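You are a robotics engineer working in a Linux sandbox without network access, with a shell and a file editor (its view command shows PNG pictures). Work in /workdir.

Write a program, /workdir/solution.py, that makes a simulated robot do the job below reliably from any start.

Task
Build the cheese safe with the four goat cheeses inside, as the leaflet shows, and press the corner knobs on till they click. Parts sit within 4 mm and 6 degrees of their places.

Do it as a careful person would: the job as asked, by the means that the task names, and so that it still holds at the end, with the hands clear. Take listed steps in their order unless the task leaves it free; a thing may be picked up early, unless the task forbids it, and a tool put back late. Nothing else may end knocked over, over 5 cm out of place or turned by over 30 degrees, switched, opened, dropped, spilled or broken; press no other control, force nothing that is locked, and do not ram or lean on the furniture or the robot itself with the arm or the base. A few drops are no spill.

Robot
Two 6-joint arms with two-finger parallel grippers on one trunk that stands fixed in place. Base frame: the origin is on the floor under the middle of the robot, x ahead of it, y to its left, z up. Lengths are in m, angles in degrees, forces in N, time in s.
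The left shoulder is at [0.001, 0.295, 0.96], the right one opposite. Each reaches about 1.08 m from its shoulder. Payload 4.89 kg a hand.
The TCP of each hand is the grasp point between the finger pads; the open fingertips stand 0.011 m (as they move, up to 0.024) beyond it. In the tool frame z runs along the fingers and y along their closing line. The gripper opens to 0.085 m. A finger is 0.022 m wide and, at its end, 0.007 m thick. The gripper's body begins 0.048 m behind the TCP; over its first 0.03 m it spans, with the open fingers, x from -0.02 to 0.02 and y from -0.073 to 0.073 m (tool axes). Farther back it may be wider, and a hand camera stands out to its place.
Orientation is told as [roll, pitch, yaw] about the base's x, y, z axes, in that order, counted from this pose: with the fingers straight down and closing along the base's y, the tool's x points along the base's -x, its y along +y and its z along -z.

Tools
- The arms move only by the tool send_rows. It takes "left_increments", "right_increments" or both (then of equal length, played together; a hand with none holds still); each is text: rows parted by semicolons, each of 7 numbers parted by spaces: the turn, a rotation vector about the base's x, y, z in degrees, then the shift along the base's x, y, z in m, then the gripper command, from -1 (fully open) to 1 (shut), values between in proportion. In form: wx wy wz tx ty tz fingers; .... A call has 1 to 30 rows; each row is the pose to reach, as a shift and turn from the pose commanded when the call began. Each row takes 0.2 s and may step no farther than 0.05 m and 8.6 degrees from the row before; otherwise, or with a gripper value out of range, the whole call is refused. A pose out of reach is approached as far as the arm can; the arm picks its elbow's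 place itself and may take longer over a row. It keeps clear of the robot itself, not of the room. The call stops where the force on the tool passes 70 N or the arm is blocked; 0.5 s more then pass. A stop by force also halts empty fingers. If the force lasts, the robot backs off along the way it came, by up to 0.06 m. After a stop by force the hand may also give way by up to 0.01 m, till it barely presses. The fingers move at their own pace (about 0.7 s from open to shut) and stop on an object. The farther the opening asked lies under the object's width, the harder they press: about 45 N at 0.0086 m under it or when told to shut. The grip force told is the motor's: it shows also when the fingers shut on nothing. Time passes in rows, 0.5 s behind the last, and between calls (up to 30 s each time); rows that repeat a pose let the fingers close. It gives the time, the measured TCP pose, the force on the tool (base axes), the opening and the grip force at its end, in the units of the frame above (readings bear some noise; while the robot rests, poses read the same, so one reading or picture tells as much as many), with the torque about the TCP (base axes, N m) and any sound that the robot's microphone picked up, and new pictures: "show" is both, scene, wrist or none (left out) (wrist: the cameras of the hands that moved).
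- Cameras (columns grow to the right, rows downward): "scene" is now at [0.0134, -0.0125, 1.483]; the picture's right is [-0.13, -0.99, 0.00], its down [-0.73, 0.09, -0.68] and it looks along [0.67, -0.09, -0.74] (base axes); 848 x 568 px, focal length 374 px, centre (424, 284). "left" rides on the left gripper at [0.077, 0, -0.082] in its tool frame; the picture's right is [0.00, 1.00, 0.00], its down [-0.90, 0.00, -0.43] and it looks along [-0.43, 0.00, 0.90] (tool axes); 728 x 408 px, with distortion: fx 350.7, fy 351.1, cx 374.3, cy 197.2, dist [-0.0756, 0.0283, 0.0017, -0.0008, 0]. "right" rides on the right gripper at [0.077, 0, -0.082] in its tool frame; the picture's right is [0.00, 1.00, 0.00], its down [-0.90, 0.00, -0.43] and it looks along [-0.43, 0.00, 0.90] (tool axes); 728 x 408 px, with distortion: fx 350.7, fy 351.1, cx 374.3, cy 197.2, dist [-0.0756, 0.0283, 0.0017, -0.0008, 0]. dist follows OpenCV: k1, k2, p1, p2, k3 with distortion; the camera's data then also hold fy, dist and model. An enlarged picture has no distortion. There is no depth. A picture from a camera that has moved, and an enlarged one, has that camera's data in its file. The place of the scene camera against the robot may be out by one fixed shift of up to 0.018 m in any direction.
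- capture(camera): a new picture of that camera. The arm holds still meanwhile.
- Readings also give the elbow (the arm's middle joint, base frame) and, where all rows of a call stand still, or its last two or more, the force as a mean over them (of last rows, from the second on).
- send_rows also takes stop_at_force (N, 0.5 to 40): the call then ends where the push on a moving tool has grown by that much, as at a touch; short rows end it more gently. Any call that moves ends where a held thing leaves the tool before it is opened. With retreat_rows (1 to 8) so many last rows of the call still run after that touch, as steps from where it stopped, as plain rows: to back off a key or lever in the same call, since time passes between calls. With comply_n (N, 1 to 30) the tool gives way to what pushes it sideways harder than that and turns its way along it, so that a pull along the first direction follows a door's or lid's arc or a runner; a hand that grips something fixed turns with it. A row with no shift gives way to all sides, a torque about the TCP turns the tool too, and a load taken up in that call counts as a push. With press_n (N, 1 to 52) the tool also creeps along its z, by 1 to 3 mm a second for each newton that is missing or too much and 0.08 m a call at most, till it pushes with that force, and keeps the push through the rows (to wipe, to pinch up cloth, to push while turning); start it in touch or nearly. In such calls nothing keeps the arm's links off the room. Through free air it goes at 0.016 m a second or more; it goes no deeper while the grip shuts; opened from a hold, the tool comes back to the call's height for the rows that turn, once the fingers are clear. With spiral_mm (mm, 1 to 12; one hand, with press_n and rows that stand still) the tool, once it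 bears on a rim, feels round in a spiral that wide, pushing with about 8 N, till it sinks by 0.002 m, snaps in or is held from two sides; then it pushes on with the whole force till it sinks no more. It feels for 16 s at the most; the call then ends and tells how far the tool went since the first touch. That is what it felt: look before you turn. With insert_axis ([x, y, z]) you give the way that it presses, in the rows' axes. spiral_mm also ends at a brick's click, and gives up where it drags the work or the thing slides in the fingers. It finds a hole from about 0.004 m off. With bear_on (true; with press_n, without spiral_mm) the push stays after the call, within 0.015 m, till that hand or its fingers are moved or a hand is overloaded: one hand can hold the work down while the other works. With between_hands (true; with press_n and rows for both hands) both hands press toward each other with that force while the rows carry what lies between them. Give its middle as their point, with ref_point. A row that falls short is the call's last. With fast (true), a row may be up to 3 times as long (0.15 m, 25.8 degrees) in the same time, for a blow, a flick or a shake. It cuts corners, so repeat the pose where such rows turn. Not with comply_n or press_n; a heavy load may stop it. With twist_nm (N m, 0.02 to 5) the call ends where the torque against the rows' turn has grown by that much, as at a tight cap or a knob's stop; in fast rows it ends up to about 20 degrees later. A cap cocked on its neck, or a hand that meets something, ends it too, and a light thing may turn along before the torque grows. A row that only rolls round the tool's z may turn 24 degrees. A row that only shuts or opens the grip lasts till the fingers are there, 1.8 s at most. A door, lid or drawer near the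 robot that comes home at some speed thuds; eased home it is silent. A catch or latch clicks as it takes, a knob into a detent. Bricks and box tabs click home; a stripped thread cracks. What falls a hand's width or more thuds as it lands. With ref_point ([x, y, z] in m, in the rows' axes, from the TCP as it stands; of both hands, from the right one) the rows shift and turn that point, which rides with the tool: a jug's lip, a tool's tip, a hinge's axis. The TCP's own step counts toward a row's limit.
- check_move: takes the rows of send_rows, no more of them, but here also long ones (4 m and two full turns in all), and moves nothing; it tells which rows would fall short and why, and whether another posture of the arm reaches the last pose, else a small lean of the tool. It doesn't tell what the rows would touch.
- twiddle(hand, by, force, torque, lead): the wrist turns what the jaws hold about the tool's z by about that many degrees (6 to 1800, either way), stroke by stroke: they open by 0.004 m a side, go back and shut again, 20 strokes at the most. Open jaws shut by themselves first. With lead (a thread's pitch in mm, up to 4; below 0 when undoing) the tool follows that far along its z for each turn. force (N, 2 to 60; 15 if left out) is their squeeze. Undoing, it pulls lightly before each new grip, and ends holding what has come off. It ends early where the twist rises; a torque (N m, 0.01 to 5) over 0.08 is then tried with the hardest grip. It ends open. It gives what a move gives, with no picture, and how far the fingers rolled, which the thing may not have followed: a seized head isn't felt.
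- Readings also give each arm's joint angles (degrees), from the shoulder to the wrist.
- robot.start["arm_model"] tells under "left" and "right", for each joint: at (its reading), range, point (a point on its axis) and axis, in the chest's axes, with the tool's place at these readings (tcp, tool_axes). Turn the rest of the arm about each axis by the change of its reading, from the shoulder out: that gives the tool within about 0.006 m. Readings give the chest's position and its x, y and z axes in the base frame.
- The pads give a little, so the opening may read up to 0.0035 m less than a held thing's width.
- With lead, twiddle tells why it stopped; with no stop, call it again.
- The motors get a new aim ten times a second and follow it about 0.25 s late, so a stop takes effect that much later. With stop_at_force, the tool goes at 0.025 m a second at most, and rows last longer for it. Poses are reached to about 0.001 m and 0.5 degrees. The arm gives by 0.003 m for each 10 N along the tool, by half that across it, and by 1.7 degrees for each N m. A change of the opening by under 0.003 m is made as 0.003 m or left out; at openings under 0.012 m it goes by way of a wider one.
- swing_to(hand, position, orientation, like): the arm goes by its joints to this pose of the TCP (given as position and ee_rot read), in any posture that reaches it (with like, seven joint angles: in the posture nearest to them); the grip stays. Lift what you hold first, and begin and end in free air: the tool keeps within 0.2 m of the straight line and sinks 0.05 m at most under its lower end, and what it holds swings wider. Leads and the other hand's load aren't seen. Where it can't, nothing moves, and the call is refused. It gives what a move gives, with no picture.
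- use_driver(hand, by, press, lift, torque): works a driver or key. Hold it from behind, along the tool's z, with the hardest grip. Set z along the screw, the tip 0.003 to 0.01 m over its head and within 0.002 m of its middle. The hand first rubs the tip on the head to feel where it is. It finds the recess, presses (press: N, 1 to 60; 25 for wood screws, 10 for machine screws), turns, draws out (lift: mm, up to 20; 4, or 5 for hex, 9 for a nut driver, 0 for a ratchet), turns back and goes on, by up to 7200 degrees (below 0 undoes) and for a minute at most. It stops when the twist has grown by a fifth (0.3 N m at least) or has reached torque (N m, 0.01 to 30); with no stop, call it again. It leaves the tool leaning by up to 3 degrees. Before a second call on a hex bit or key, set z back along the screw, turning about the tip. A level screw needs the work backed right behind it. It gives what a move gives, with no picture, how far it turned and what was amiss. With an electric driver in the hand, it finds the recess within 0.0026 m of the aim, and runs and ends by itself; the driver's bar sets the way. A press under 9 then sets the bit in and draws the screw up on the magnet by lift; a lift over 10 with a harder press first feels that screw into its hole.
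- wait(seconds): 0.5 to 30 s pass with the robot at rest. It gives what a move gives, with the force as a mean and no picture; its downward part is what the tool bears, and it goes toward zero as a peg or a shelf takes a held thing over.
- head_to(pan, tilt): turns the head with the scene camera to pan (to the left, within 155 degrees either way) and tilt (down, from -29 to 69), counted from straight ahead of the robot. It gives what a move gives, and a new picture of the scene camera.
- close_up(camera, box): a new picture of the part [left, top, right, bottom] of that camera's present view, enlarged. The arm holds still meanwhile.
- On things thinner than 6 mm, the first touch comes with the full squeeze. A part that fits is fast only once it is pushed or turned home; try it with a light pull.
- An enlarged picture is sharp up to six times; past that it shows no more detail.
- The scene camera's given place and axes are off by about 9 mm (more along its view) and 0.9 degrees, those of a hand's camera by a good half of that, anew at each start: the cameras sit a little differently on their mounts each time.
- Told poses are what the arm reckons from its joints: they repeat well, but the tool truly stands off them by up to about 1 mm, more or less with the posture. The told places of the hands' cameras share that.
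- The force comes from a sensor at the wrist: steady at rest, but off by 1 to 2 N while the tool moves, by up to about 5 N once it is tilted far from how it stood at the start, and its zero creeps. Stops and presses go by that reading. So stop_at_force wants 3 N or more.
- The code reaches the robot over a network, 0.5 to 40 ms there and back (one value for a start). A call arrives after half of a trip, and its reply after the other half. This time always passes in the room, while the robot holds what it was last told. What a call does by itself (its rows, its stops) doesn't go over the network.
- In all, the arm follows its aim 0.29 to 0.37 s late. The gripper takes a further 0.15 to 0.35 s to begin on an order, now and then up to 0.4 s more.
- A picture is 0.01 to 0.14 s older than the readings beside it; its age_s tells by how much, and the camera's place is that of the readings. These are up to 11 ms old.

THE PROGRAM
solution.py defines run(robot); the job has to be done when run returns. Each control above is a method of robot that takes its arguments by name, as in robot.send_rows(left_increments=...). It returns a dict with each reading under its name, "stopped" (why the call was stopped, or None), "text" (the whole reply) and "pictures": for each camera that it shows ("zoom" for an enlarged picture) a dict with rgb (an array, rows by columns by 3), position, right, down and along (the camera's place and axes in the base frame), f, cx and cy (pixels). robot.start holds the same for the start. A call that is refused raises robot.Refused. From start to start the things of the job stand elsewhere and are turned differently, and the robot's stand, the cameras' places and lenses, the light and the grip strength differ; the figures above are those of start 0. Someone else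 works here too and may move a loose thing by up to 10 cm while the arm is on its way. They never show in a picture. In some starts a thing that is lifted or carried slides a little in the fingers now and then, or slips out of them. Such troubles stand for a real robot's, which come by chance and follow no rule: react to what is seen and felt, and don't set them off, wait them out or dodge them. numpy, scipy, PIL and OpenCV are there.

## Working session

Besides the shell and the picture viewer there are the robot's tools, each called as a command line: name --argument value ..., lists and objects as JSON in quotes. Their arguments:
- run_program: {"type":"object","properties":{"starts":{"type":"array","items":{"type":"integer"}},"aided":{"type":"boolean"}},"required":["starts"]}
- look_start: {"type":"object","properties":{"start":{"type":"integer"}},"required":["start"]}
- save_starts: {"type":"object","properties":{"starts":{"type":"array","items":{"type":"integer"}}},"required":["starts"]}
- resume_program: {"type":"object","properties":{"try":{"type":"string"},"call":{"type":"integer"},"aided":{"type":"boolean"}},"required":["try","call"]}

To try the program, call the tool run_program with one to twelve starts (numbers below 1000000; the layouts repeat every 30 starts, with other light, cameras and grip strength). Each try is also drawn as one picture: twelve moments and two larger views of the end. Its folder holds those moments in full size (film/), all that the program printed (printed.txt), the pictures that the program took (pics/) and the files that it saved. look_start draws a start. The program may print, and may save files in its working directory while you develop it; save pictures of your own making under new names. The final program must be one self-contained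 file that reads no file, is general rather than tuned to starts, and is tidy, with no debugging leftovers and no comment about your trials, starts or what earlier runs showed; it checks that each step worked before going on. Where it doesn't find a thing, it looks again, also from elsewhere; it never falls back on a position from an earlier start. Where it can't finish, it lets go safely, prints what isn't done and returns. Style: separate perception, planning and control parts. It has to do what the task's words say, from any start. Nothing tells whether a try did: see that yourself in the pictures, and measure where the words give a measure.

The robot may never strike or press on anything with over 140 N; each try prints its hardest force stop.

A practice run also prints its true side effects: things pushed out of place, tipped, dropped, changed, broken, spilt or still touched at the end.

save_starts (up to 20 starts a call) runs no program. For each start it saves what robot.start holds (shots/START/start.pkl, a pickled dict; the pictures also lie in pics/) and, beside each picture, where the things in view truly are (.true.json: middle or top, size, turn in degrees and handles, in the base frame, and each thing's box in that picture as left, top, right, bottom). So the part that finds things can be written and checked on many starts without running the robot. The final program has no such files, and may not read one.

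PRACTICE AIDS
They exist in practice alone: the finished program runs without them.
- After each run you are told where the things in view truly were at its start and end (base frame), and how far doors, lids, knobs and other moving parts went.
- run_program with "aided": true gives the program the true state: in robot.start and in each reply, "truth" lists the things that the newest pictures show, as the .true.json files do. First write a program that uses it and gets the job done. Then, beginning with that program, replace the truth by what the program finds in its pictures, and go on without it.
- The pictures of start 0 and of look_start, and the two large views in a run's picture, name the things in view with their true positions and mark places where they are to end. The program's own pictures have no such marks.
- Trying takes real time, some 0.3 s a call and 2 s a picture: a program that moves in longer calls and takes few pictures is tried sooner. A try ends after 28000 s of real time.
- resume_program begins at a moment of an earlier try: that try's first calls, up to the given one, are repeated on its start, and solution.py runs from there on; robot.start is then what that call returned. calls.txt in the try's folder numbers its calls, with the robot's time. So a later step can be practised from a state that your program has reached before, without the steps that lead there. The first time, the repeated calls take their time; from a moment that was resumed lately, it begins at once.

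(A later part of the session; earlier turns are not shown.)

```bash
cd /workdir && cmp solution.py dev/final_027.py && echo same && wc -l src/*.py solution.py && diff -r src dev/src_027 && echo srcsame; ls runs | tail -30; nproc
```

```text
same
    23 src/00_head.py
   235 src/10_geom.py
   247 src/20_kit.py
   351 src/30_view.py
   181 src/35_find.py
   152 src/36_stray.py
   298 src/38_world.py
   424 src/40_plan.py
   249 src/42_rescue.py
   126 src/50_arm.py
   539 src/60_build.py
  2797 solution.py
  5622 total
srcsame
026_start408
026_start409
026_start410
026_start411
026_start412
026_start413
026_start414
026_start415
026_start416
026_start417
027_start418
027_start419
027_start420
027_start421
027_start422
027_start423
027_start424
027_start425
027_start426
027_start427
027_start428
027_start429
028_start425
028_start427
028_start429
029_start338
029_start401
029_start411
029_start413
029_start427
2
```

```bash
cd /workdir && cat src/00_head.py src/30_view.py
```

```text
"""Builds the cheese safe of the leaflet with the right arm; the left one helps to set fallen parts upright.

The program has four parts: geometry (the shapes of the kit and of the hand), perception (finding
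and measuring things in pictures), planning (grasps and collision-free paths) and control (moving
the arm and carrying out the leaflet's steps). Lengths are in metres, angles in degrees, forces in
newtons; a pose is a 4 x 4 matrix in the base frame unless its name says otherwise.
"""

import collections
import contextlib
import copy
import functools
import itertools
import re
from dataclasses import dataclass, field, replace

import cv2
import numpy as np
from scipy import ndimage
from scipy.optimize import linear_sum_assignment
from scipy.spatial import ConvexHull
from scipy.spatial.transform import Rotation

# ======================================================================================
# Perception
# ======================================================================================

class View:
    """A picture, its camera, and the hand that stood in front of the camera."""

    DIRECTIONS = 8
    UNSEEN = -10000  # the pixel of a point that isn't in front of the camera

    def __init__(self, picture, mount=np.eye(4), hand=()):
        self.rgb = np.asarray(picture["rgb"], np.float32)
        axes = np.column_stack([picture["right"], picture["down"], picture["along"]])
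        self.told = rigid(frame(axes, picture["position"]))
        self.mount = mount
        self.hand = list(hand)
        self.focal = np.array([picture["f"], picture.get("fy", picture["f"])])
        self.middle = np.array([picture["cx"], picture["cy"]]) - 0.5
        self.distortion = picture.get("dist")
        self.size = np.array(self.rgb.shape[1::-1])

    @property
    def pose(self):
        return self.told @ self.mount

    def pixels(self, local):
        """The pixels of points in the camera's frame."""
        depth = np.maximum(local[..., 2], 1e-3)
        x, y = (local[..., 0] / depth).clip(-2, 2), (local[..., 1] / depth).clip(-2, 2)
        if self.distortion is not None:
            k1, k2, p1, p2, k3 = self.distortion
            r2 = x * x + y * y
            scale = 1 + r2 * (k1 + r2 * (k2 + r2 * k3))
            x, y = (x * scale + 2 * p1 * x * y + p2 * (r2 + 2 * x * x),
                    y * scale + p1 * (r2 + 2 * y * y) + 2 * p2 * x * y)
        pixels = np.stack([x, y], axis=-1) * self.focal + self.middle
        return np.where(local[..., 2:] > 0.01, pixels, self.UNSEEN)

    def project(self, points):
        return self.pixels(apply(inverse(self.pose), points))

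    def contains(self, pixels, border=3):
        return ((pixels >= border) & (pixels <= self.size - 1 - border)).all(axis=-1)

    def hidden(self, points, bodies):
        """Whether the hand or one of the bodies, (shape, pose) pairs, hides each point."""
        hidden = np.zeros(len(points), bool)
        eye = self.pose[:3, 3]
        sights = unit(points - eye)
        for shape, pose in [*self.hand, *bodies]:
            toward = shape.middle(pose) - eye
            if (toward @ toward - (sights @ toward) ** 2).min(initial=1) < (shape.radius + 0.001) ** 2:
                back = inverse(pose)
                hidden |= shape.hides(apply(back, points), apply(back, eye), -0.001)
        return hidden

    def channels(self):
        """Brightness and two colour differences, each scaled so that its grain has a slope of about 1."""
        red, green, blue = np.moveaxis(self.rgb, -1, 0)
        channels = np.dstack([(red + green + blue) / 3, red - green, green - blue])
        slopes = np.gradient(cv2.GaussianBlur(channels, (0, 0), 0.5, sigmaY=1.2), axis=1)[::3, ::3]
        grain = np.percentile(np.abs(slopes), 35, axis=(0, 1)) / 0.454
        return channels / np.maximum(grain, 0.3).astype(np.float32)

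    def edge_maps(self):
        """For each direction, how clearly an edge that faces this way passes near each pixel."""
        down, across = np.gradient(cv2.GaussianBlur(self.channels, (0, 0), 0.8), axis=(0, 1))
        slopes = ((across + 1j * down) ** 2).sum(axis=2)
        doubled = np.exp(-2j * np.pi * np.arange(self.DIRECTIONS) / self.DIRECTIONS).astype(np.complex64)
        clear = clarity(np.sqrt(np.abs(slopes)))
        return np.array([cv2.blur(clear * (unit_slopes.real.clip(0) ** 2), (3, 3))
                         for unit_slopes in doubled[:, None, None] * (slopes / (np.abs(slopes) + 1e-6))])

    def uncovered(self):
        """1 where the picture shows the room, 0 where it shows the hand."""
        mask = np.ones(self.rgb.shape[:2], np.float32)
        for shape, pose in self.hand:
            for solid in shape.solids:
                pixels = self.project(apply(pose, solid.corners)).round().astype(np.int32)
                if pixels.min() > self.UNSEEN:
                    cv2.fillConvexPoly(mask, cv2.convexHull(pixels), 0)
        return cv2.erode(mask, np.ones((7, 7)))

    def tones(self):
        """Lightness, yellowness and greenness. Their differences don't depend on exposure or colour cast."""
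        red, green, blue = np.moveaxis(np.log(cv2.GaussianBlur(self.rgb, (0, 0), 0.8) + 12), -1, 0)
        return np.dstack([(red + green + blue) / 3, (red + green) / 2 - blue, green - red])

    def render(self, scenery):
        """For each pixel, which thing of the scenery it shows (-1 for none), and how far ahead that is."""
        grid = np.dstack(np.meshgrid(*(np.arange(0, length, 2) for length in self.size)))
        slopes = cv2.undistortPoints(((grid - self.middle) / self.focal).reshape(-1, 1, 2), np.eye(3),
                                     np.array(self.distortion, float))
        rays = np.dstack([slopes.reshape(grid.shape), np.ones(grid.shape[:2])]).astype(np.float32)
        sights = unit(rays)
        things, depths = np.full(grid.shape[:2], -1), np.full(grid.shape[:2], np.inf)
        for index, (shape, pose) in enumerate(scenery):
            local = inverse(self.pose) @ pose
            for solid in shape.solids:
                toward = apply(local, solid.centre)
                near = toward @ toward - (sights @ toward) ** 2 < solid.radius ** 2
                normals = solid.planes[:, :3] @ local[:3, :3].T
                rates = rays[near] @ normals.T + 1e-9
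                crossings = (normals @ local[:3, 3] - solid.planes[:, 3]) / rates
                enter = np.where(rates < 0, crossings, 0).max(axis=1, initial=0)
                leave = np.where(rates > 0, crossings, np.inf).min(axis=1, initial=np.inf)
                hit = (enter > 0) & (enter < np.minimum(leave, depths[near]))
                near[near] = hit
                things[near], depths[near] = index, enter[hit]
        return tuple(image.repeat(2, axis=0).repeat(2, axis=1)[:self.size[1], :self.size[0]]
                     for image in (things, depths))

    def sample(self, image, points):
        return cv2.remap(image, self.project(points).astype(np.float32), None, cv2.INTER_LINEAR)

    def tones_at(self, points, bodies):
        """The tones of those points that the picture shows."""
        shown = self.contains(self.project(points)) & ~self.hidden(points, bodies)
        return self.sample(self.tones, points[None])[0, shown]


def clarity(slope):
    """From 0 for a slope that may be grain to 1 for a sharp edge."""
    return (slope > 5) * slope / (slope + 12)


class EdgeSamples:
    """Points on a shape's visible outline, and the picture's edges on a line across each."""

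    STEP = 0.5

    def __init__(self, view, shape, pose, others, reach=None, count=400):
        self.view, self.pose = view, pose
        eye = apply(inverse(pose), view.pose[:3, 3])
        starts, ends = shape.outline(eye)
        from_px, to_px = view.project(apply(pose, starts)), view.project(apply(pose, ends))
        lengths = np.linalg.norm(to_px - from_px, axis=1) * view.contains(from_px) * view.contains(to_px)
        totals = np.cumsum(lengths)
        self.spacing = max(3.0, totals[-1] / count)
        marks = np.arange(1.0, totals[-1], self.spacing)
        index = np.searchsorted(totals, marks)
        share = ((totals[index] - marks) / lengths[index])[:, None]
        self.points = ends[index] + share * (starts[index] - ends[index])
        if not len(marks):
            return
        shown = ~shape.hides(self.points, eye, 1e-4) & ~view.hidden(apply(pose, self.points), others)
        self.points = self.points[shown]
        along = unit(to_px - from_px)[index[shown]]
        self.normals = along[:, ::-1] * (1, -1)
        self.origins = view.project(apply(pose, self.points))
        if reach and shown.any():
            self.pixel = np.linalg.norm(self.points - eye, axis=1).mean() / view.focal[0]
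            self._scan(along, min(60.0, reach / self.pixel + 2.0))

    def support(self, shifts):
        """How much of the outline lies near edges of the picture after each of these shifts."""
        pixels = self.view.project(apply(self.pose, self.points + shifts[:, None])).round().astype(int)
        columns, rows = np.moveaxis(pixels.clip(0, self.view.size - 1), -1, 0)
        angles = np.arctan2(self.normals[:, 1], self.normals[:, 0])
        directions = np.round(angles / np.pi * View.DIRECTIONS).astype(int) % View.DIRECTIONS
        return self.spacing * self.view.edge_maps[directions, rows, columns].sum(axis=1)

    def _scan(self, along, span):
        """Finds the colour steps on each line: their offsets in pixels and their strengths."""
        steps = np.arange(-int(span / self.STEP) - 6, int(span / self.STEP) + 7) * self.STEP
        lines = self.origins[:, None] + steps[:, None] * self.normals[:, None]
        profile = np.mean([
            cv2.remap(self.view.channels, (lines + side * along[:, None]).astype(np.float32), None,
                      cv2.INTER_CUBIC, borderMode=cv2.BORDER_REPLICATE)
            for side in (-1.5, 0.0, 1.5)], axis=0)
        slope = ndimage.gaussian_filter1d(profile, 1.5, axis=1, order=1) / self.STEP
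        slope = np.linalg.norm(slope, axis=2)[:, 5:-5]
        before, here, after = slope[:, :-2], slope[:, 1:-1], slope[:, 2:]
        peak = (here > before) & (here >= after)
        bend = np.minimum(before - 2 * here + after, -1e-6)
        self.offsets = steps[6:-6] + self.STEP * (0.5 * (before - after) / bend).clip(-1, 1)
        self.strengths = peak * clarity(here)

    def predicted(self, pose, camera=None):
        """Where the points fall on their lines for another pose of the shape or the camera."""
        camera = self.view.pose if camera is None else camera
        pixels = self.view.pixels(apply(inverse(camera) @ pose, self.points))
        return np.einsum("ij,ij->i", pixels - self.origins, self.normals)

    def match(self, predicted, width):
        """The miss to the likeliest edge of each point, and how far that edge is trusted."""
        misses = self.offsets - predicted[:, None]
        likely = self.strengths * np.exp(-0.5 * (misses / width) ** 2)
        best = np.arange(len(misses)), likely.argmax(axis=1)
        return misses[best], likely[best]


def adjust(sample, place, spread, reaches):
    """Finds the parameters that bring outlines onto the pictures' edges.

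    sample(parameters, reach) gives EdgeSamples, place(parameters, samples) their predicted offsets,
    and spread is each parameter's standard deviation about zero. Returns the parameters, and for
    each view the pixels of outline that lie on an edge and those that show at all.
    """
    spread = np.asarray(spread, float)
    free = np.flatnonzero(spread)
    values = np.zeros(len(spread))
    for reach in reaches:
        groups = [group for group in sample(values, reach) if len(group.points) > 4]
        if not groups:
            return values, np.zeros(0), np.zeros(0)
        slopes = []
        for group in groups:
            base = place(values, group)
            slopes.append(np.column_stack([
                (place(values + 0.01 * spread * np.eye(len(spread))[k], group) - base) / 0.01
                for k in free]))
        for narrowing in (0.6, 0.6, 0.45, 0.45, 0.3, 0.3, 0.2, 0.2):
            normal, pull = np.eye(len(free)), -values[free] / spread[free]
            for group, slope in zip(groups, slopes):
                width = max(1.0, narrowing * reach / group.pixel)
                misses, trust = group.match(place(values, group), width)
                weights = trust / (4 * width ** 2)
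                normal += slope.T @ (slope * weights[:, None])
                pull += slope.T @ (misses * weights)
            values[free] += np.linalg.solve(normal, pull) * spread[free]
    matched = []
    for group in groups:
        width = max(1.0, 0.0004 / group.pixel)
        misses, trust = group.match(place(values, group), width)
        matched.append(group.spacing * np.sum((np.abs(misses) < width) & (trust > 0.12)))
    return values, np.array(matched), np.array([group.spacing * len(group.points) for group in groups])


@dataclass(eq=False)
class Fit:
    pose: np.ndarray
    matched: np.ndarray  # for each view, the pixels of outline that lie on edges
    shown: np.ndarray    # and all that it shows

    @property
    def length(self):
        return self.shown.sum()

    @property
    def quality(self):
        return self.matched.sum() / max(self.length, 1)

    @property
    def convincing(self):
        return self.quality > 0.6 and self.length > 40

    @property
    def evidence(self):
        return self.length * (self.quality - 0.55)

    def witnesses(self, length):
        """How many views show at least that much of the outline, and bear it out."""
        return np.sum((self.shown > length) & (self.matched > 0.55 * self.shown))


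def best_of(fits):
    return max(fits, key=lambda fit: fit.evidence)


def snap(shape, guesses, views, others, span=0.016, pitch=0.002):
    """The level shift of one of the guessed poses that puts most of the outline near edges."""
    offsets = np.arange(-span, span + pitch / 2, pitch)
    shifts = np.array(list(itertools.product(offsets, offsets, (0.0,))))
    scores = np.zeros((len(guesses), len(shifts)))
    for guess, score in zip(guesses, scores):
        groups = [EdgeSamples(view, shape, guess, others, count=120) for view in views]
        groups = [group for group in groups if len(group.points)]
        score += sum(group.support(shifts) for group in groups)
        score /= 20 + sum(group.spacing * len(group.points) for group in groups)
    guess, index = np.unravel_index(scores.argmax(), scores.shape)
    return guesses[guess] @ shift(shifts[index])


def fit_shape(shape, guess, views, spread, others=(), axes=None, reaches=(0.005, 0.002, 0.001)):
    """Refines a pose. spread holds its three shifts and three turns about axes (or its own)."""
    axes = guess if axes is None else axes
    relative = inverse(axes) @ guess

    def posed(values):
        return axes @ shift(values[:3]) @ turn(values[3:]) @ relative

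    values, *support = adjust(
        lambda values, reach: [EdgeSamples(view, shape, posed(values), others, reach) for view in views],
        lambda values, group: group.predicted(posed(values)), spread, reaches)
    return Fit(rigid(posed(values)), *support)


def align(view, sights):
    """Takes out a view's own small turn, by known things: (shape, pose, the bodies around it)."""
    values = adjust(
        lambda values, reach: [EdgeSamples(view, *sight, reach, count=100) for sight in sights],
        lambda values, group: group.predicted(group.pose, view.pose @ turn(values)), (0.25, 0.25, 0.25),
        (0.002,))[0]
    view.mount = view.mount @ turn(values)


def fit_mount(shape, guess, views, doubt):
    """Corrects the views' mount, whose place is off by about doubt, by a shape that stands still."""
    mount = views[0].mount

    def posed(values):
        return guess @ shift(values[:3]) @ turn(values[3:6])

    def mounted(values):
        return mount @ shift(values[6:9]) @ turn(values[9:])

    def sample(values, reach):
        for view in views:
            view.mount = mounted(values)
        return [EdgeSamples(view, shape, posed(values), (), reach) for view in views]

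    values, *support = adjust(
        sample, lambda values, group: group.predicted(posed(values), group.view.told @ mounted(values)),
        (0.01, 0.01, 0.01, 0.2, 0.2, 2.0, doubt, doubt, doubt, 0.7, 0.7, 0.7), (0.02, 0.012, 0.005, 0.002, 0.001))
    for view in views:
        view.mount = mounted(values)
    return Fit(rigid(posed(values)), *support)


def fit_pads(views):
    """Where the open pads seem to be, in the tool's frame, in views of the hand's camera."""
    views = [copy.copy(view) for view in views]
    for view in views:
        (_, tool), = view.hand
        view.told, view.hand = inverse(tool) @ view.told, []
    pads = open_pads()
    starts = itertools.product((-0.0015, 0.0015), (-0.001, 0.001), np.arange(-0.013, 0.014, 0.002))
    rough = best_of(fit_shape(pads, shift(start), views[:1], (0.001, 0.001, 0.001, 0, 0, 0), reaches=(0.002, 0.001))
                    for start in starts)
    return fit_shape(pads, rough.pose, views, (0.001, 0.001, 0.001, 0, 0, 0), reaches=(0.001, 0.0005))


def calibrate(shape, guess, views):
    """Sets the true mount of the hand's camera in its views, and fits the shape that they show.

    The shape tells how the camera is turned; the pads tell better where it sits.
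    """
    fit = fit_mount(shape, guess, views, 0.006)
    pads = fit_pads(views)
    note("pads", pads.pose[:3, 3], pads.quality)
    if pads.quality < 0.3:
        return fit
    for view in views:
        (_, tool), = view.hand
        view.mount = inverse(view.told) @ tool @ inverse(pads.pose) @ inverse(tool) @ view.pose
    return fit_mount(shape, fit.pose, views, 0.0002)
```

```bash
cd /workdir && cat src/38_world.py
```

```text
@dataclass(eq=False)
class Part:
    kind: Kind
    pose: np.ndarray
    views: tuple = ()  # once it has fallen: the views that show how it lies

    @property
    def middle(self):
        return self.kind.shape.middle(self.pose)


@functools.lru_cache(maxsize=None)
def skeleton(posts, roofed):
    """The floor with the posts in the given slots, and perhaps the roof: what the safe is measured by."""
    pieces = [POST.shape.moved(POST.slots[slot]) for slot in posts]
    return sum(pieces + [ROOF.shape.moved(ROOF.slots[0])] * roofed, FLOOR.shape)


class World:
    """What is known of the table: the board, the safe so far, and the parts that are still loose."""

    BOARD_THICKNESS = 0.012
    STRAY = 0.12  # how far around its last place a thing is looked for
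    BACKDROP = Shape([Solid([(x, y, z) for x in (-0.6, 0.6)
                             for y, z in ((0, 0), (0.05, 0.28), (0.3, 0.28), (0.3, 0))])])

    def __init__(self, board):
        self.set_board(board)
        self.built = []     # (kind, slot) of each part in the safe
        self.proud = set()  # the slots whose knobs may not be pressed home
        self.loose = []
        self.stands = []    # a Part for each stand, of the kind that it is for
        self.helper = []    # the bodies of the other arm while it holds a part
        self.palette = None
        self.last_seen = board.pose  # the pose of the part that was lost last

    def set_board(self, board):
        """Takes the table as endless."""
        table, slab = block(1.5, 1.5, -0.1, -self.BOARD_THICKNESS), box(board.xs, board.ys, (-0.1, 0))
        self.board, self.floor, self.ground = board, board.pose.copy(), (Shape([table, slab]), board.pose)

    @property
    def leaflet(self):
        """The body that the leaflet stands in: all behind the board, or behind a part that has fallen there."""
        backs = [apply(inverse(self.board.pose) @ part.pose, part.kind.body.corners)[:, 1].max() + 0.01
                 for part in self.loose if part.views]
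        return self.BACKDROP, self.board.pose @ shift(max([self.board.ys[1], *backs]) * Y)

    def free_slots(self, kind):
        return [slot for slot in range(len(kind.slots)) if (kind, slot) not in self.built]

    def loose_parts(self, kind):
        return [part for part in self.loose if part.kind is kind]

    def missing(self, kind):
        return len(self.free_slots(kind)) - len(self.loose_parts(kind))

    def lose(self, part, under=None):
        """Counts a part as missing, since it was at its place or fell from under a pose."""
        self.loose = [other for other in self.loose if other is not part]
        self.last_seen = part.pose if under is None else at_height(under, self.board.pose)

    def unknown(self):
        """The room over the board in which a missing part may stand, as a list of bodies."""
        heights = [kind.height for kind in LEAFLET_STEPS if self.missing(kind)]
        room = self.board.widened(0.1, 0)
        return [(Shape([box(room.xs, room.ys, (0, max(heights)))]), room.pose)] if heights else []

    def skeleton(self):
        return skeleton(tuple(sorted(slot for kind, slot in self.built if kind is POST)), (ROOF, 0) in self.built)

    def contents(self):
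        """The bodies in the safe that don't belong to its skeleton."""
        return [(kind.body, self.floor @ kind.slots[slot]) for kind, slot in self.built
                if kind not in (POST, ROOF)]

    def around(self, without=None):
        """The bodies around the safe, save for one part and the stand that it is in."""
        stands = [stand for stand in self.stands if without is None or not self.stands_in(without, stand)]
        return ([(part.kind.body, part.pose) for part in self.loose if part is not without]
                + [(stand.kind.stand, stand.pose) for stand in stands])

    @staticmethod
    def stands_in(part, stand):
        return part.kind is stand.kind and distance(part.pose, stand.pose) < 0.02 and tilt_of(part.pose) < 10

    def bodies(self, without=None):
        """All bodies on the board, save for a loose part or a (kind, slot) in the safe."""
        built = [(kind.body, self.floor @ kind.slots[slot]) for kind, slot in self.built if (kind, slot) != without]
        return [(FLOOR.body, self.floor), *built, *self.around(without if isinstance(without, Part) else None)]

    def scenery(self):
        """All that the cameras are known to show, as (sort, shape, pose)."""
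        board, table = self.board, self.board.widened(0.13, 0.012)
        parts = [Part(FLOOR, self.floor), *self.loose,
                 *(Part(kind, self.floor @ kind.slots[slot]) for kind, slot in self.built)]
        return [("board", Shape([box(board.xs, board.ys, (-self.BOARD_THICKNESS, 0))]), board.pose),
                ("table", Shape([box(table.xs, table.ys, (-0.03, -self.BOARD_THICKNESS))]), board.pose),
                *(("stand", stand.kind.stand, stand.pose) for stand in self.stands),
                *(("gauze", part.kind.gauze, part.pose) for part in parts if part.kind.gauze),
                *((part.kind, part.kind.shape, part.pose) for part in parts)]

    def align(self, views):
        sights = [(self.skeleton(), self.floor, [*self.contents(), *self.around()]),
                  *((part.kind.shape, part.pose, self.bodies(part)) for part in self.loose)]
        for view in views:
            align(view, sights)

    def find(self, kind, count, views, area, witnesses, without=None):
        others = [(shape, pose) for shape, pose in self.bodies(without) if shape is not kind.stand]
        return find(kind, count, views, area, others, witnesses)

    def search(self, kind, views):
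        """Adds the parts of a kind that are still missing and stand on the board."""
        for fit in self.find(kind, self.missing(kind), views, self.board.widened(0.1, 0.05), 2):
            self.loose.append(Part(kind, fit.pose))
            if kind.stand:
                self.stands.append(Part(kind, fit.pose))

    def suspects(self, kind, views):
        """Where a missing part may lie by these views, the likeliest first."""
        area = self.board.widened(0.16, 0.07, pitch=0.004)
        if kind not in self.palette.chances:
            return [Part(kind, fit.pose) for fit in self.find(kind, 1, views, area, 1)]
        volume = Volume(kind, views, self.scenery(), self.palette, area, (-0.014, 0.22))
        fits = [measure_stray(kind, guess, views[-6:], self.bodies(), self.ground, self.last_seen)
                for guess in volume.guesses(3)]
        note("suspects", fits, kind, self)
        fits.sort(key=lambda fit: -fit.quality)
        return [Part(kind, fit.pose) for fit in fits if fit.quality > 0.45 and self.has_room(kind, fit.pose)]

    def has_room(self, kind, pose, without=None):
        """Whether a part at this pose is neither sunk in something nor the double of a known one."""
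        bodies = self.bodies(without)
        doubles = (shape is kind.body and np.linalg.norm(shape.middle(other) - shape.middle(pose)) < 0.01
                   for shape, other in bodies)
        return not any(doubles) and not overlaps(kind, pose, [self.ground, *bodies], 0.006)

    def notice_knocks(self, kind, views):
        """Follows the parts that a falling one has pushed askew in their stands; of its kind, they may be gone."""
        for part in [part for part in self.loose if part.kind.stand and not part.views]:
            others = self.bodies(part)
            fit = measure_freely(part.kind, part.pose, views, others, 0.003)
            if fit.quality < 0.7:
                askew = (part.pose @ turn(4 * axis) for axis in circle(1, 0, sides=8))
                fit = max([fit, *(measure_freely(part.kind, pose, views, others, 0.003) for pose in askew)],
                          key=lambda fit: fit.quality)
            note("knock", part.kind.name, fit.quality, fit.length, tilt_of(fit.pose))
            if fit.witnesses(150) >= 2 and fit.quality > 0.75 and 2 < tilt_of(fit.pose) < 10:
                part.pose = fit.pose
            elif part.kind is kind and fit.length > 1000 and fit.quality < 0.45:
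                self.loose.remove(part)

    def measure_fallen(self, part, views, origin):
        """Fits a fallen part in these views and its earlier ones; returns how many of these bear it out."""
        kind, others = part.kind, [*self.bodies(part), *self.helper]
        part.views = (*(view for view in part.views if view not in views), *views)[-4:]
        rough = measure_stray(kind, part.pose, part.views, others, self.ground, origin)
        fit = measure_freely(kind, rough.pose, views, others, 0.001)
        note("fallen", part, rough, fit, self)
        part.pose = settled(kind, fit.pose, part.pose)
        return fit.witnesses(40) if fit.convincing and self.has_room(kind, part.pose, part) else 0

    def find_near(self, part, views):
        area = Area(part.pose, (-self.STRAY, self.STRAY), (-self.STRAY, self.STRAY))
        return self.find(part.kind, 1, views, area, 1, part)

    def measure_loose(self, part, view):
        """Fits a loose part anew and tells whether it is there. If it isn't, it counts as missing."""
        found = self.measure_fallen(part, [view], part.pose) if part.views else self.measure_standing(part, view)
        if not found:
            self.lose(part)
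        return found

    def measure_standing(self, part, view):
        """Fits a part that stands, also round about in case it was moved, and tells whether it is there.

        One view doesn't tell which way a post faces, so a post is taken only as it was known to stand.
        """
        if part.kind is POST:
            fit = measure(POST, part.pose, [view], self.bodies(part), 0.002)
        else:
            fit = measure_surely(part.kind, part.pose, [view], self.bodies(part))
            if fit.quality < max(0.8, part.kind.clear):
                fit = max([fit, *self.find_near(part, [view])], key=lambda fit: fit.quality)
        note("loose", part.kind.name, fit, part.pose)
        turned_round = part.kind is FRONT and turn_between(part.pose, fit.pose) > 60
        if not fit.convincing or fit.quality < part.kind.clear or turned_round:
            return False
        part.pose = fit.pose
        return True

    def notice_moves(self, views, without):
        """Follows those other loose parts that the views show elsewhere now; tells whether there were any."""
        moved = False
        for part in self.loose:
            if part is without or part.kind.stand or part.views:
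                continue
            fit = measure(part.kind, part.pose, views, self.bodies(part), 0.002)
            if fit.length > 4000 * part.kind.shape.radius and fit.quality < 0.45:
                found = self.find_near(part, views)
                note("gone", part.kind.name, fit.quality, fit.length, [fit.quality for fit in found])
                if found and found[0].quality > 0.75:
                    part.pose, moved = found[0].pose, True
        return moved

    def read_label(self, views):
        """Turns the loose front panel the way that its label shows; tells whether the views show that."""
        for part in self.loose_parts(FRONT):
            poses = part.pose, part.pose @ turn(180 * Z)
            evidence = [label_evidence(pose, views, self.bodies(part)) for pose in poses]
            note("label", evidence)
            part.pose = poses[np.argmax(evidence)]
            return max(evidence) > 0.05
        return False

    def take_stock(self, kind, floor, views):
        """Checks the slots of a kind against the views. A part that is off its place counts as loose."""
        spread = (0.003, 0.003, 0.0015, 0.5, 0.5, 2 * bool(kind.symmetry))
        for slot, seat in enumerate(kind.slots):
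            filled = (kind, slot) in self.built
            if not filled and not self.missing(kind):
                continue
            fit = fit_shape(kind.shape, floor @ seat, views, spread, self.bodies((kind, slot)),
                            reaches=(0.006, 0.003, 0.0015, 0.001))
            note("placed", kind.name, fit, floor @ seat, slot)
            if fit.length < 3000 * kind.shape.radius or 0.4 < fit.quality < 0.7:
                continue
            rotation, vector = difference(floor @ seat, fit.pose)
            if kind is KNOB and (vector[2] > 0.002 or not filled) and fit.convincing:
                self.proud.add(slot)
                vector[2] = 0
            self.built = [entry for entry in self.built if entry != (kind, slot)]
            if fit.convincing and np.linalg.norm(vector) < 0.003 and np.linalg.norm(rotation) < 4:
                self.built.append((kind, slot))
            elif fit.convincing:
                self.loose.append(Part(kind, levelled(fit.pose)))
            elif filled:
                self.last_seen = floor @ seat

    def measure_safe(self, views, taken_up=None, held=()):
        """Fits the safe, also round about in case it was moved.

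        The pose's slight tilt is the wrist's, and holds for these views alone.
        """

        def fitted(guess, doubt, reaches):
            moved = guess @ inverse(self.floor)
            others = [*((shape, moved @ pose) for shape, pose in self.contents()),
                      *self.around(taken_up), *held]
            return fit_shape(self.skeleton(), guess, views, (doubt, doubt, 0.0007, 0.25, 0.25, 250 * doubt), others,
                             reaches=reaches)

        fit = fitted(self.floor, 0.002, (0.004, 0.002, 0.001))
        if fit.quality < 0.7:
            kind, level = (FLOOR, 0) if self.free_slots(ROOF) else (ROOF, WALL_TOP)
            area = Area(self.floor @ shift(level * Z), (-self.STRAY, self.STRAY), (-self.STRAY, self.STRAY))
            for _, pose in spot(kind, views, area, 5):
                quarter = 90 * (yaw_of(inverse(self.floor) @ pose) > 45)
                found = fitted(pose @ shift(-level * Z) @ turn(-quarter * Z), 0.006, (0.012, 0.006, 0.003, 0.001))
                if found.length > 300 and found.quality > max(fit.quality + 0.1, 0.7):
                    fit = found
        if fit.convincing:
            self.floor = levelled(fit.pose)
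            self.floor[2, 3] = self.board.pose[2, 3]
        return fit


def measure_held(kind, grip, tool, views, others):
    """Fits the part in the hand, which may have slid along the pads or turned between them."""
    guess = tool @ inverse(grip)
    upward = guess[:3, 2]
    closing = unit(np.cross(upward, np.cross(tool[:3, 1], upward)))
    pads = frame(np.column_stack([np.cross(closing, upward), closing, upward]),
                 apply(tool, (fingertip(kind.hold.width) - kind.hold.depth) * Z))
    twist = 0.5 if kind.symmetry else 0

    def fitted(along, down, swing):
        slid = pads @ shift((along, 0, -down)) @ turn(swing * Y) @ inverse(pads)
        return fit_shape(kind.shape, slid @ guess, views, (0.0008, 0.0005, 0.0008, 0.25, 0.6, twist), others,
                         axes=slid @ pads, reaches=(0.003, 0.0015, 0.001, 0.0006))

    def merit(fit):
        """A part slides down or swings more readily than it slides sideways."""
        sideways = apply(inverse(pads) @ fit.pose @ inverse(guess), pads[:3, 3])[0]
        return fit.quality - min(40 * abs(sideways), 0.12)

    firm = fitted(0, 0, 0)
    if firm.quality > (0.93 if kind.gauze else 0.87):
        return firm
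    near = [*itertools.product((0,), (0, 0.004, 0.008, 0.012), (-6, -3, 0, 3, 6)),
            *itertools.product((-0.013, -0.008, -0.004, 0.004, 0.008, 0.013), (0, 0.005), (0,))]
    slipped = max(itertools.starmap(fitted, near), key=merit)
    if slipped.quality < 0.6 and kind.stand:
        far = itertools.product((-0.005, 0, 0.005), np.arange(0, 0.025, 0.006), range(-28, 29, 4))
        slipped = max([slipped, *(fit for fit in itertools.starmap(fitted, far) if fit.quality > 0.72)], key=merit)
    return slipped if merit(slipped) > merit(firm) + 0.06 else firm
```

```bash
cd /workdir && cat src/60_build.py | head -300
```

```text
class Scout:
    """Takes the right hand's camera over the board, and keeps the world up to date by what it shows."""

    HEIGHT = 0.3
    # Places along the board, with the camera's heading and lean, from which it is overlooked.
    STATIONS = ((0.03, 30, 10), (0.4, 45, 20), (0.28, 60, 10), (0.12, 135, 0), (-0.15, 165, 0), (-0.31, 105, 0),
                (-0.3, 45, 10))
    MORE_STATIONS = ((-0.1, 20, 10), (0.2, 10, 10), (0, 90, 0), (-0.4, 90, 0))
    SEARCH_ORDER = (ROOF, RACK, CHEESE, FRONT, PANEL, POST, KNOB)

    def __init__(self, robot):
        self.robot = robot
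        self.arm = Arm(robot, "right")
        self.world = self.planner = None

    def find_work(self):
        """The board, roughly, from the head's camera."""
        for direction in (None, (0, 45), (-30, 45), (30, 45)):
            reply = (self.robot.capture(camera="scene") if direction is None
                     else self.robot.head_to(pan=direction[0], tilt=direction[1]))
            view = View(reply["pictures"]["scene"])
            floor = find_floor(view)
            if floor is not None:
                return find_board([view], floor)
        raise Mishap("the safe's floor wasn't found")

    def travel(self, goal, opening, obstacles=None):
        skin = hand(max(opening, self.arm.opening)).skin
        route = self.planner.route(self.arm.aim, goal, skin, obstacles or self.planner.obstacles())
        if route is None:
            raise Mishap("there is no free way for the hand")
        self.arm.opening = opening
        self.arm.move(*route.rows)

    def look_at(self, target, heading, lean, height=HEIGHT):
        """A view of the target, from above whatever is missing and may stand there."""
        planner, obstacles = self.planner, self.planner.obstacles(extra=self.world.unknown())
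        for height in (height, self.HEIGHT):
            goal = planner.viewpoint(target, yaw_of(self.world.board.pose) + heading, lean, obstacles, height)
            if goal is not None:
                above = planner.clearance(self.arm.aim[None], hand(FULL_OPENING).skin, obstacles)[0] > 0
                self.travel(goal, FULL_OPENING, obstacles if above else None)
                return self.arm.look()
        raise Mishap("the board can't be overlooked")

    def overlook(self, along, heading, lean):
        return self.look_at(apply(self.world.board.pose, along * X), heading, lean)

    def calibrate(self, views):
        """Measures the safe's floor, and by it the true place of the hand's camera."""
        for view in views:
            floor = find_floor(view)
            if floor is not None:
                fit = calibrate(FLOOR.shape, floor, views)
                self.arm.mount = views[0].mount
                note("mount", self.arm.mount, fit)
                if fit.convincing:
                    return levelled(fit.pose)
        raise Mishap("the safe's floor couldn't be measured from near by")

    def survey(self):
        """Finds the board, the safe's floor and all the parts, and learns their colours."""
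        self.world = world = World(self.find_work())
        self.planner = Rescue(Kinematics(self.robot.start, "right"), Kinematics(self.robot.start, "left"), world)
        views = [self.overlook(*station) for station in self.STATIONS]
        world.set_board(find_board(views, self.calibrate(views)))
        for station in (*self.MORE_STATIONS, None):
            for kind in self.SEARCH_ORDER:
                if kind in (ROOF, POST):
                    world.align(views)
                world.search(kind, views)
            if world.read_label(views) and not world.unknown() or station is None:
                break
            views.append(self.overlook(*station))
        world.palette = Palette(views, world.scenery())
        note("surveyed", world)

    def look_for(self, kind):
        """Looks for the missing parts of a kind: first where one was last seen, then all over the board."""
        world, origin = self.world, self.world.last_seen
        along = apply(inverse(world.board.pose), origin[:3, 3])[0]
        stations = sorted(self.STATIONS + self.MORE_STATIONS, key=lambda station: abs(station[0] - along))
        stations = [(along, heading, 10) for heading in (160, 90, 20)] + stations
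        views = []
        for first in range(0, len(stations), 3):
            views += [self.overlook(*station) for station in stations[first:first + 3]]
            world.align(views[first:])
            world.notice_knocks(kind, views[first:])
            for part in world.suspects(kind, views):
                world.loose.append(part)
                if not self.inspect(part, origin):
                    world.loose.remove(part)
                elif not world.missing(kind):
                    return

    def inspect(self, part, origin):
        """Measures a part that may lie any way up from two sides; tells whether it is there."""
        height, views = 0.1 + 1.2 * part.kind.shape.radius, []
        for headings in ((10, 110), (60, 160)):
            views += [self.look_at(part.middle, heading, 15, height) for heading in headings]
            witnesses = self.world.measure_fallen(part, views, origin)
            if witnesses != 1:
                break
        return witnesses > 1

    def review(self, kind):
        """Looks from above at where the safe stands, and at which parts of this kind are in it."""
        for heading in (60, 120, 15):
            along = apply(inverse(self.world.board.pose), self.world.floor[:3, 3])[0]
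            views = [self.overlook(along, heading, 0)]
            fit = self.world.measure_safe(views)
            if fit.convincing:
                self.world.take_stock(kind, fit.pose, views)
                return
        raise Mishap("the safe isn't to be found")


class Builder(Scout):
    """Carries out the leaflet's steps, and checks each."""

    PARKED = shift((0.35, 0.55, 1.2)) @ DOWN
    # For each new look at a part that hasn't gone in: where around its place it is tried.
    PROBES = (((0, 0),), ((0, 0), (1.5, 0), (-1.5, 0), (0, 1.5), (0, -1.5)),
              ((0, 0), (1.7, 1.7), (-1.7, -1.7), (1.7, -1.7), (-1.7, 1.7), (3, 0), (-3, 0), (0, 3), (0, -3)),
              ((0, 0),))
    PATIENCE = 3  # how often the same mishap may recur with one kind of part

    def __init__(self, robot):
        super().__init__(robot)
        self.helper = Arm(robot, "left")
        self.job = None     # the job whose part is in the right hand
        self.offer = None   # the job whose part is in the left hand
        self.dropped = False  # whether a part has fallen since the cheeses were last seen in their places

    def build(self):
        self.helper.move(self.PARKED)
        self.survey()
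        for kind in LEAFLET_STEPS:
            self.fill(kind)
        self.review(KNOB)
        self.fill(KNOB)
        self.secure_knobs()

    def unfinished(self):
        """The parts that aren't in their places, in words."""
        counts = [(kind, len(self.world.free_slots(kind) if self.world else kind.slots)) for kind in LEAFLET_STEPS]
        return ", ".join(f"{count} x {kind.name}" for kind, count in counts if count)

    def fill(self, kind):
        """Puts in all the parts of one kind."""
        mishaps = collections.Counter()
        while self.world.free_slots(kind):
            note("checkpoint", self)
            try:
                self.place(self.pick(kind))
            except Mishap as mishap:
                mishaps[str(mishap)] += 1
                if mishaps[str(mishap)] > self.PATIENCE:
                    raise
                print(f"Trying again: {mishap}.")
                note("mishap", str(mishap))
                with contextlib.suppress(Mishap):
                    self.let_go()
                    self.review(kind)
            else:
                if self.dropped and kind in (POST, PANEL, FRONT):
                    self.tidy_cheeses()

    def tidy_cheeses(self):
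        """Puts back those cheeses that a falling part has knocked off their places."""
        self.dropped = False
        try:
            self.review(CHEESE)
            self.fill(CHEESE)
        except Mishap as mishap:
            print(f"Going on although {mishap}.")
            self.let_go()

    def give_up(self):
        """Frees both hands, and takes them away from the work."""
        with contextlib.suppress(Mishap):
            self.let_go()
        with contextlib.suppress(Mishap):
            self.overlook(*self.STATIONS[0])
        if self.offer:
            self.helper.play(self.planner.helper.lowest(self.offer, self.helper.aim), stop_at_force=3)
            with contextlib.suppress(Mishap):
                self.open_helper(self.offer)
                self.park_helper()

    # ---- Taking a part ----

    def pick(self, kind):
        """Takes a loose part of this kind so that it can be put in, and returns that job."""
        for _ in range(12):
            job = self.next_job(kind)
            if job and self.sight(job) and self.grasp(job):
                if self.offer:
                    self.open_helper(self.offer)
                    self.park_helper()
                if job.slot is not None:
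                    return job
                if kind.stand:
                    self.hand_over(job)
                else:
                    self.set_down(job, self.planner.rest(job))
        raise Mishap(f"no {kind.name} could be taken")

    def next_job(self, kind):
        """What to take next: the part in the other hand, else a fallen one, else one that stands; or None as yet."""
        world, planner = self.world, self.planner
        if self.offer:
            part = self.present(self.offer)
            return planner.choose([part], self.arm.aim) or planner.catch(part, part.pose)
        self.park_helper()
        if world.missing(kind):
            self.look_for(kind)
        fallen = [part for part in world.loose_parts(kind) if part.views]
        for part in fallen:
            job = planner.choose([part], self.arm.aim) or planner.catch(part, part.pose) or planner.removal(part)
            if job or self.drag(part):
                return job
        job = planner.choose([part for part in world.loose_parts(kind) if not part.views], self.arm.aim)
        if job is None:
            reason = "can't be reached" if world.loose_parts(kind) else "isn't to be found"
            for part in fallen:
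                world.lose(part)
            raise Mishap(f"a {kind.name} {reason}")
        return job

    def sight(self, job):
        """Goes before the part and measures it from there; tells whether all is as the job was planned for."""
        look, _, expected = job.approach()
        self.travel(look, job.opening)
        view = self.arm.look()
        found = self.world.measure_loose(job.part, view)
        closing = job.approach()[2]
        as_planned = distance(expected, closing) < 0.006 and turn_between(expected, closing) < 8
        return not self.world.notice_moves([view], job.part) and found and as_planned

    def grasp(self, job):
        """Goes down round the part and closes the fingers; tells whether they hold it."""
        arm, (look, entry, closing) = self.arm, job.approach()
        arm.play(backed_off(look, -0.02), entry, closing, stop_at_force=4)
        if distance(arm.pose, closing) > 0.025:  # too far out for the fingers to have met the part
            arm.play(entry, closing, stop_at_force=4)
        if distance(arm.pose, closing) < 0.003 and arm.grip(job):
            rotation, vector = difference(np.eye(4), inverse(closing) @ arm.pose)
            job.grip = job.grip @ displaced(np.eye(4), rotation * Y, vector * (X + Z))
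            self.job = job
            return True
        note("missed", job, closing)
        self.planner.misses.append(closing)
        arm.opening = job.opening
        arm.move(arm.aim, shift((entry - closing)[:3, 3]) @ arm.aim, look)
        if job.part.views:
            self.world.lose(job.part)
        else:
            self.world.measure_loose(job.part, arm.look())
        return False

    def release(self, job, goal=None):
        """Opens the fingers and draws the hand back along them."""
        self.job = None
        self.arm.open_and_leave(job.opening, backed_off(self.arm.aim, stand_off(job.kind)) if goal is None else goal)

    def let_go(self):
        """Frees the right hand; a part that it still holds is set down, upright if that can be done."""
        arm, job, planner = self.arm, self.job, self.planner
        with contextlib.suppress(Mishap):
            self.park_helper()
        for place_for in (planner.rest, planner.any_rest):
            if self.job and arm.holds(job):
                with contextlib.suppress(Mishap):
                    self.set_down(job, place_for(job))
        if self.job:
            self.job, self.dropped = None, True
            self.world.lose(job.part, under=arm.pose @ inverse(job.grip))
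            if arm.holds(job):
                arm.play(planner.lowest(job, arm.aim), stop_at_force=3)
                self.release(job)

    # ---- Setting a fallen part upright ----

    def set_down(self, job, pose):
        """Puts the part in hand down at a pose, from where it can be taken anew."""
        arm, world, part = self.arm, self.world, job.part
        if pose is None:
            raise Mishap(f"there is no place for the {job.kind.name}")
        lift = self.planner.lift(part, pose)
        self.carry(job, raised(pose @ job.grip, lift))
        propped = any(world.stands_in(Part(job.kind, pose), stand) for stand in world.stands)
        if propped:
            self.check_grip(job, arm.look())
            self.lower(job, pose @ job.grip, lift - HOVER, self.PROBES[1])
        else:
            arm.push_down(pose @ job.grip, 3)
        if tilt_of(pose) > 45 or job.kind.stand and not propped:
            world.lose(part, under=pose)
```

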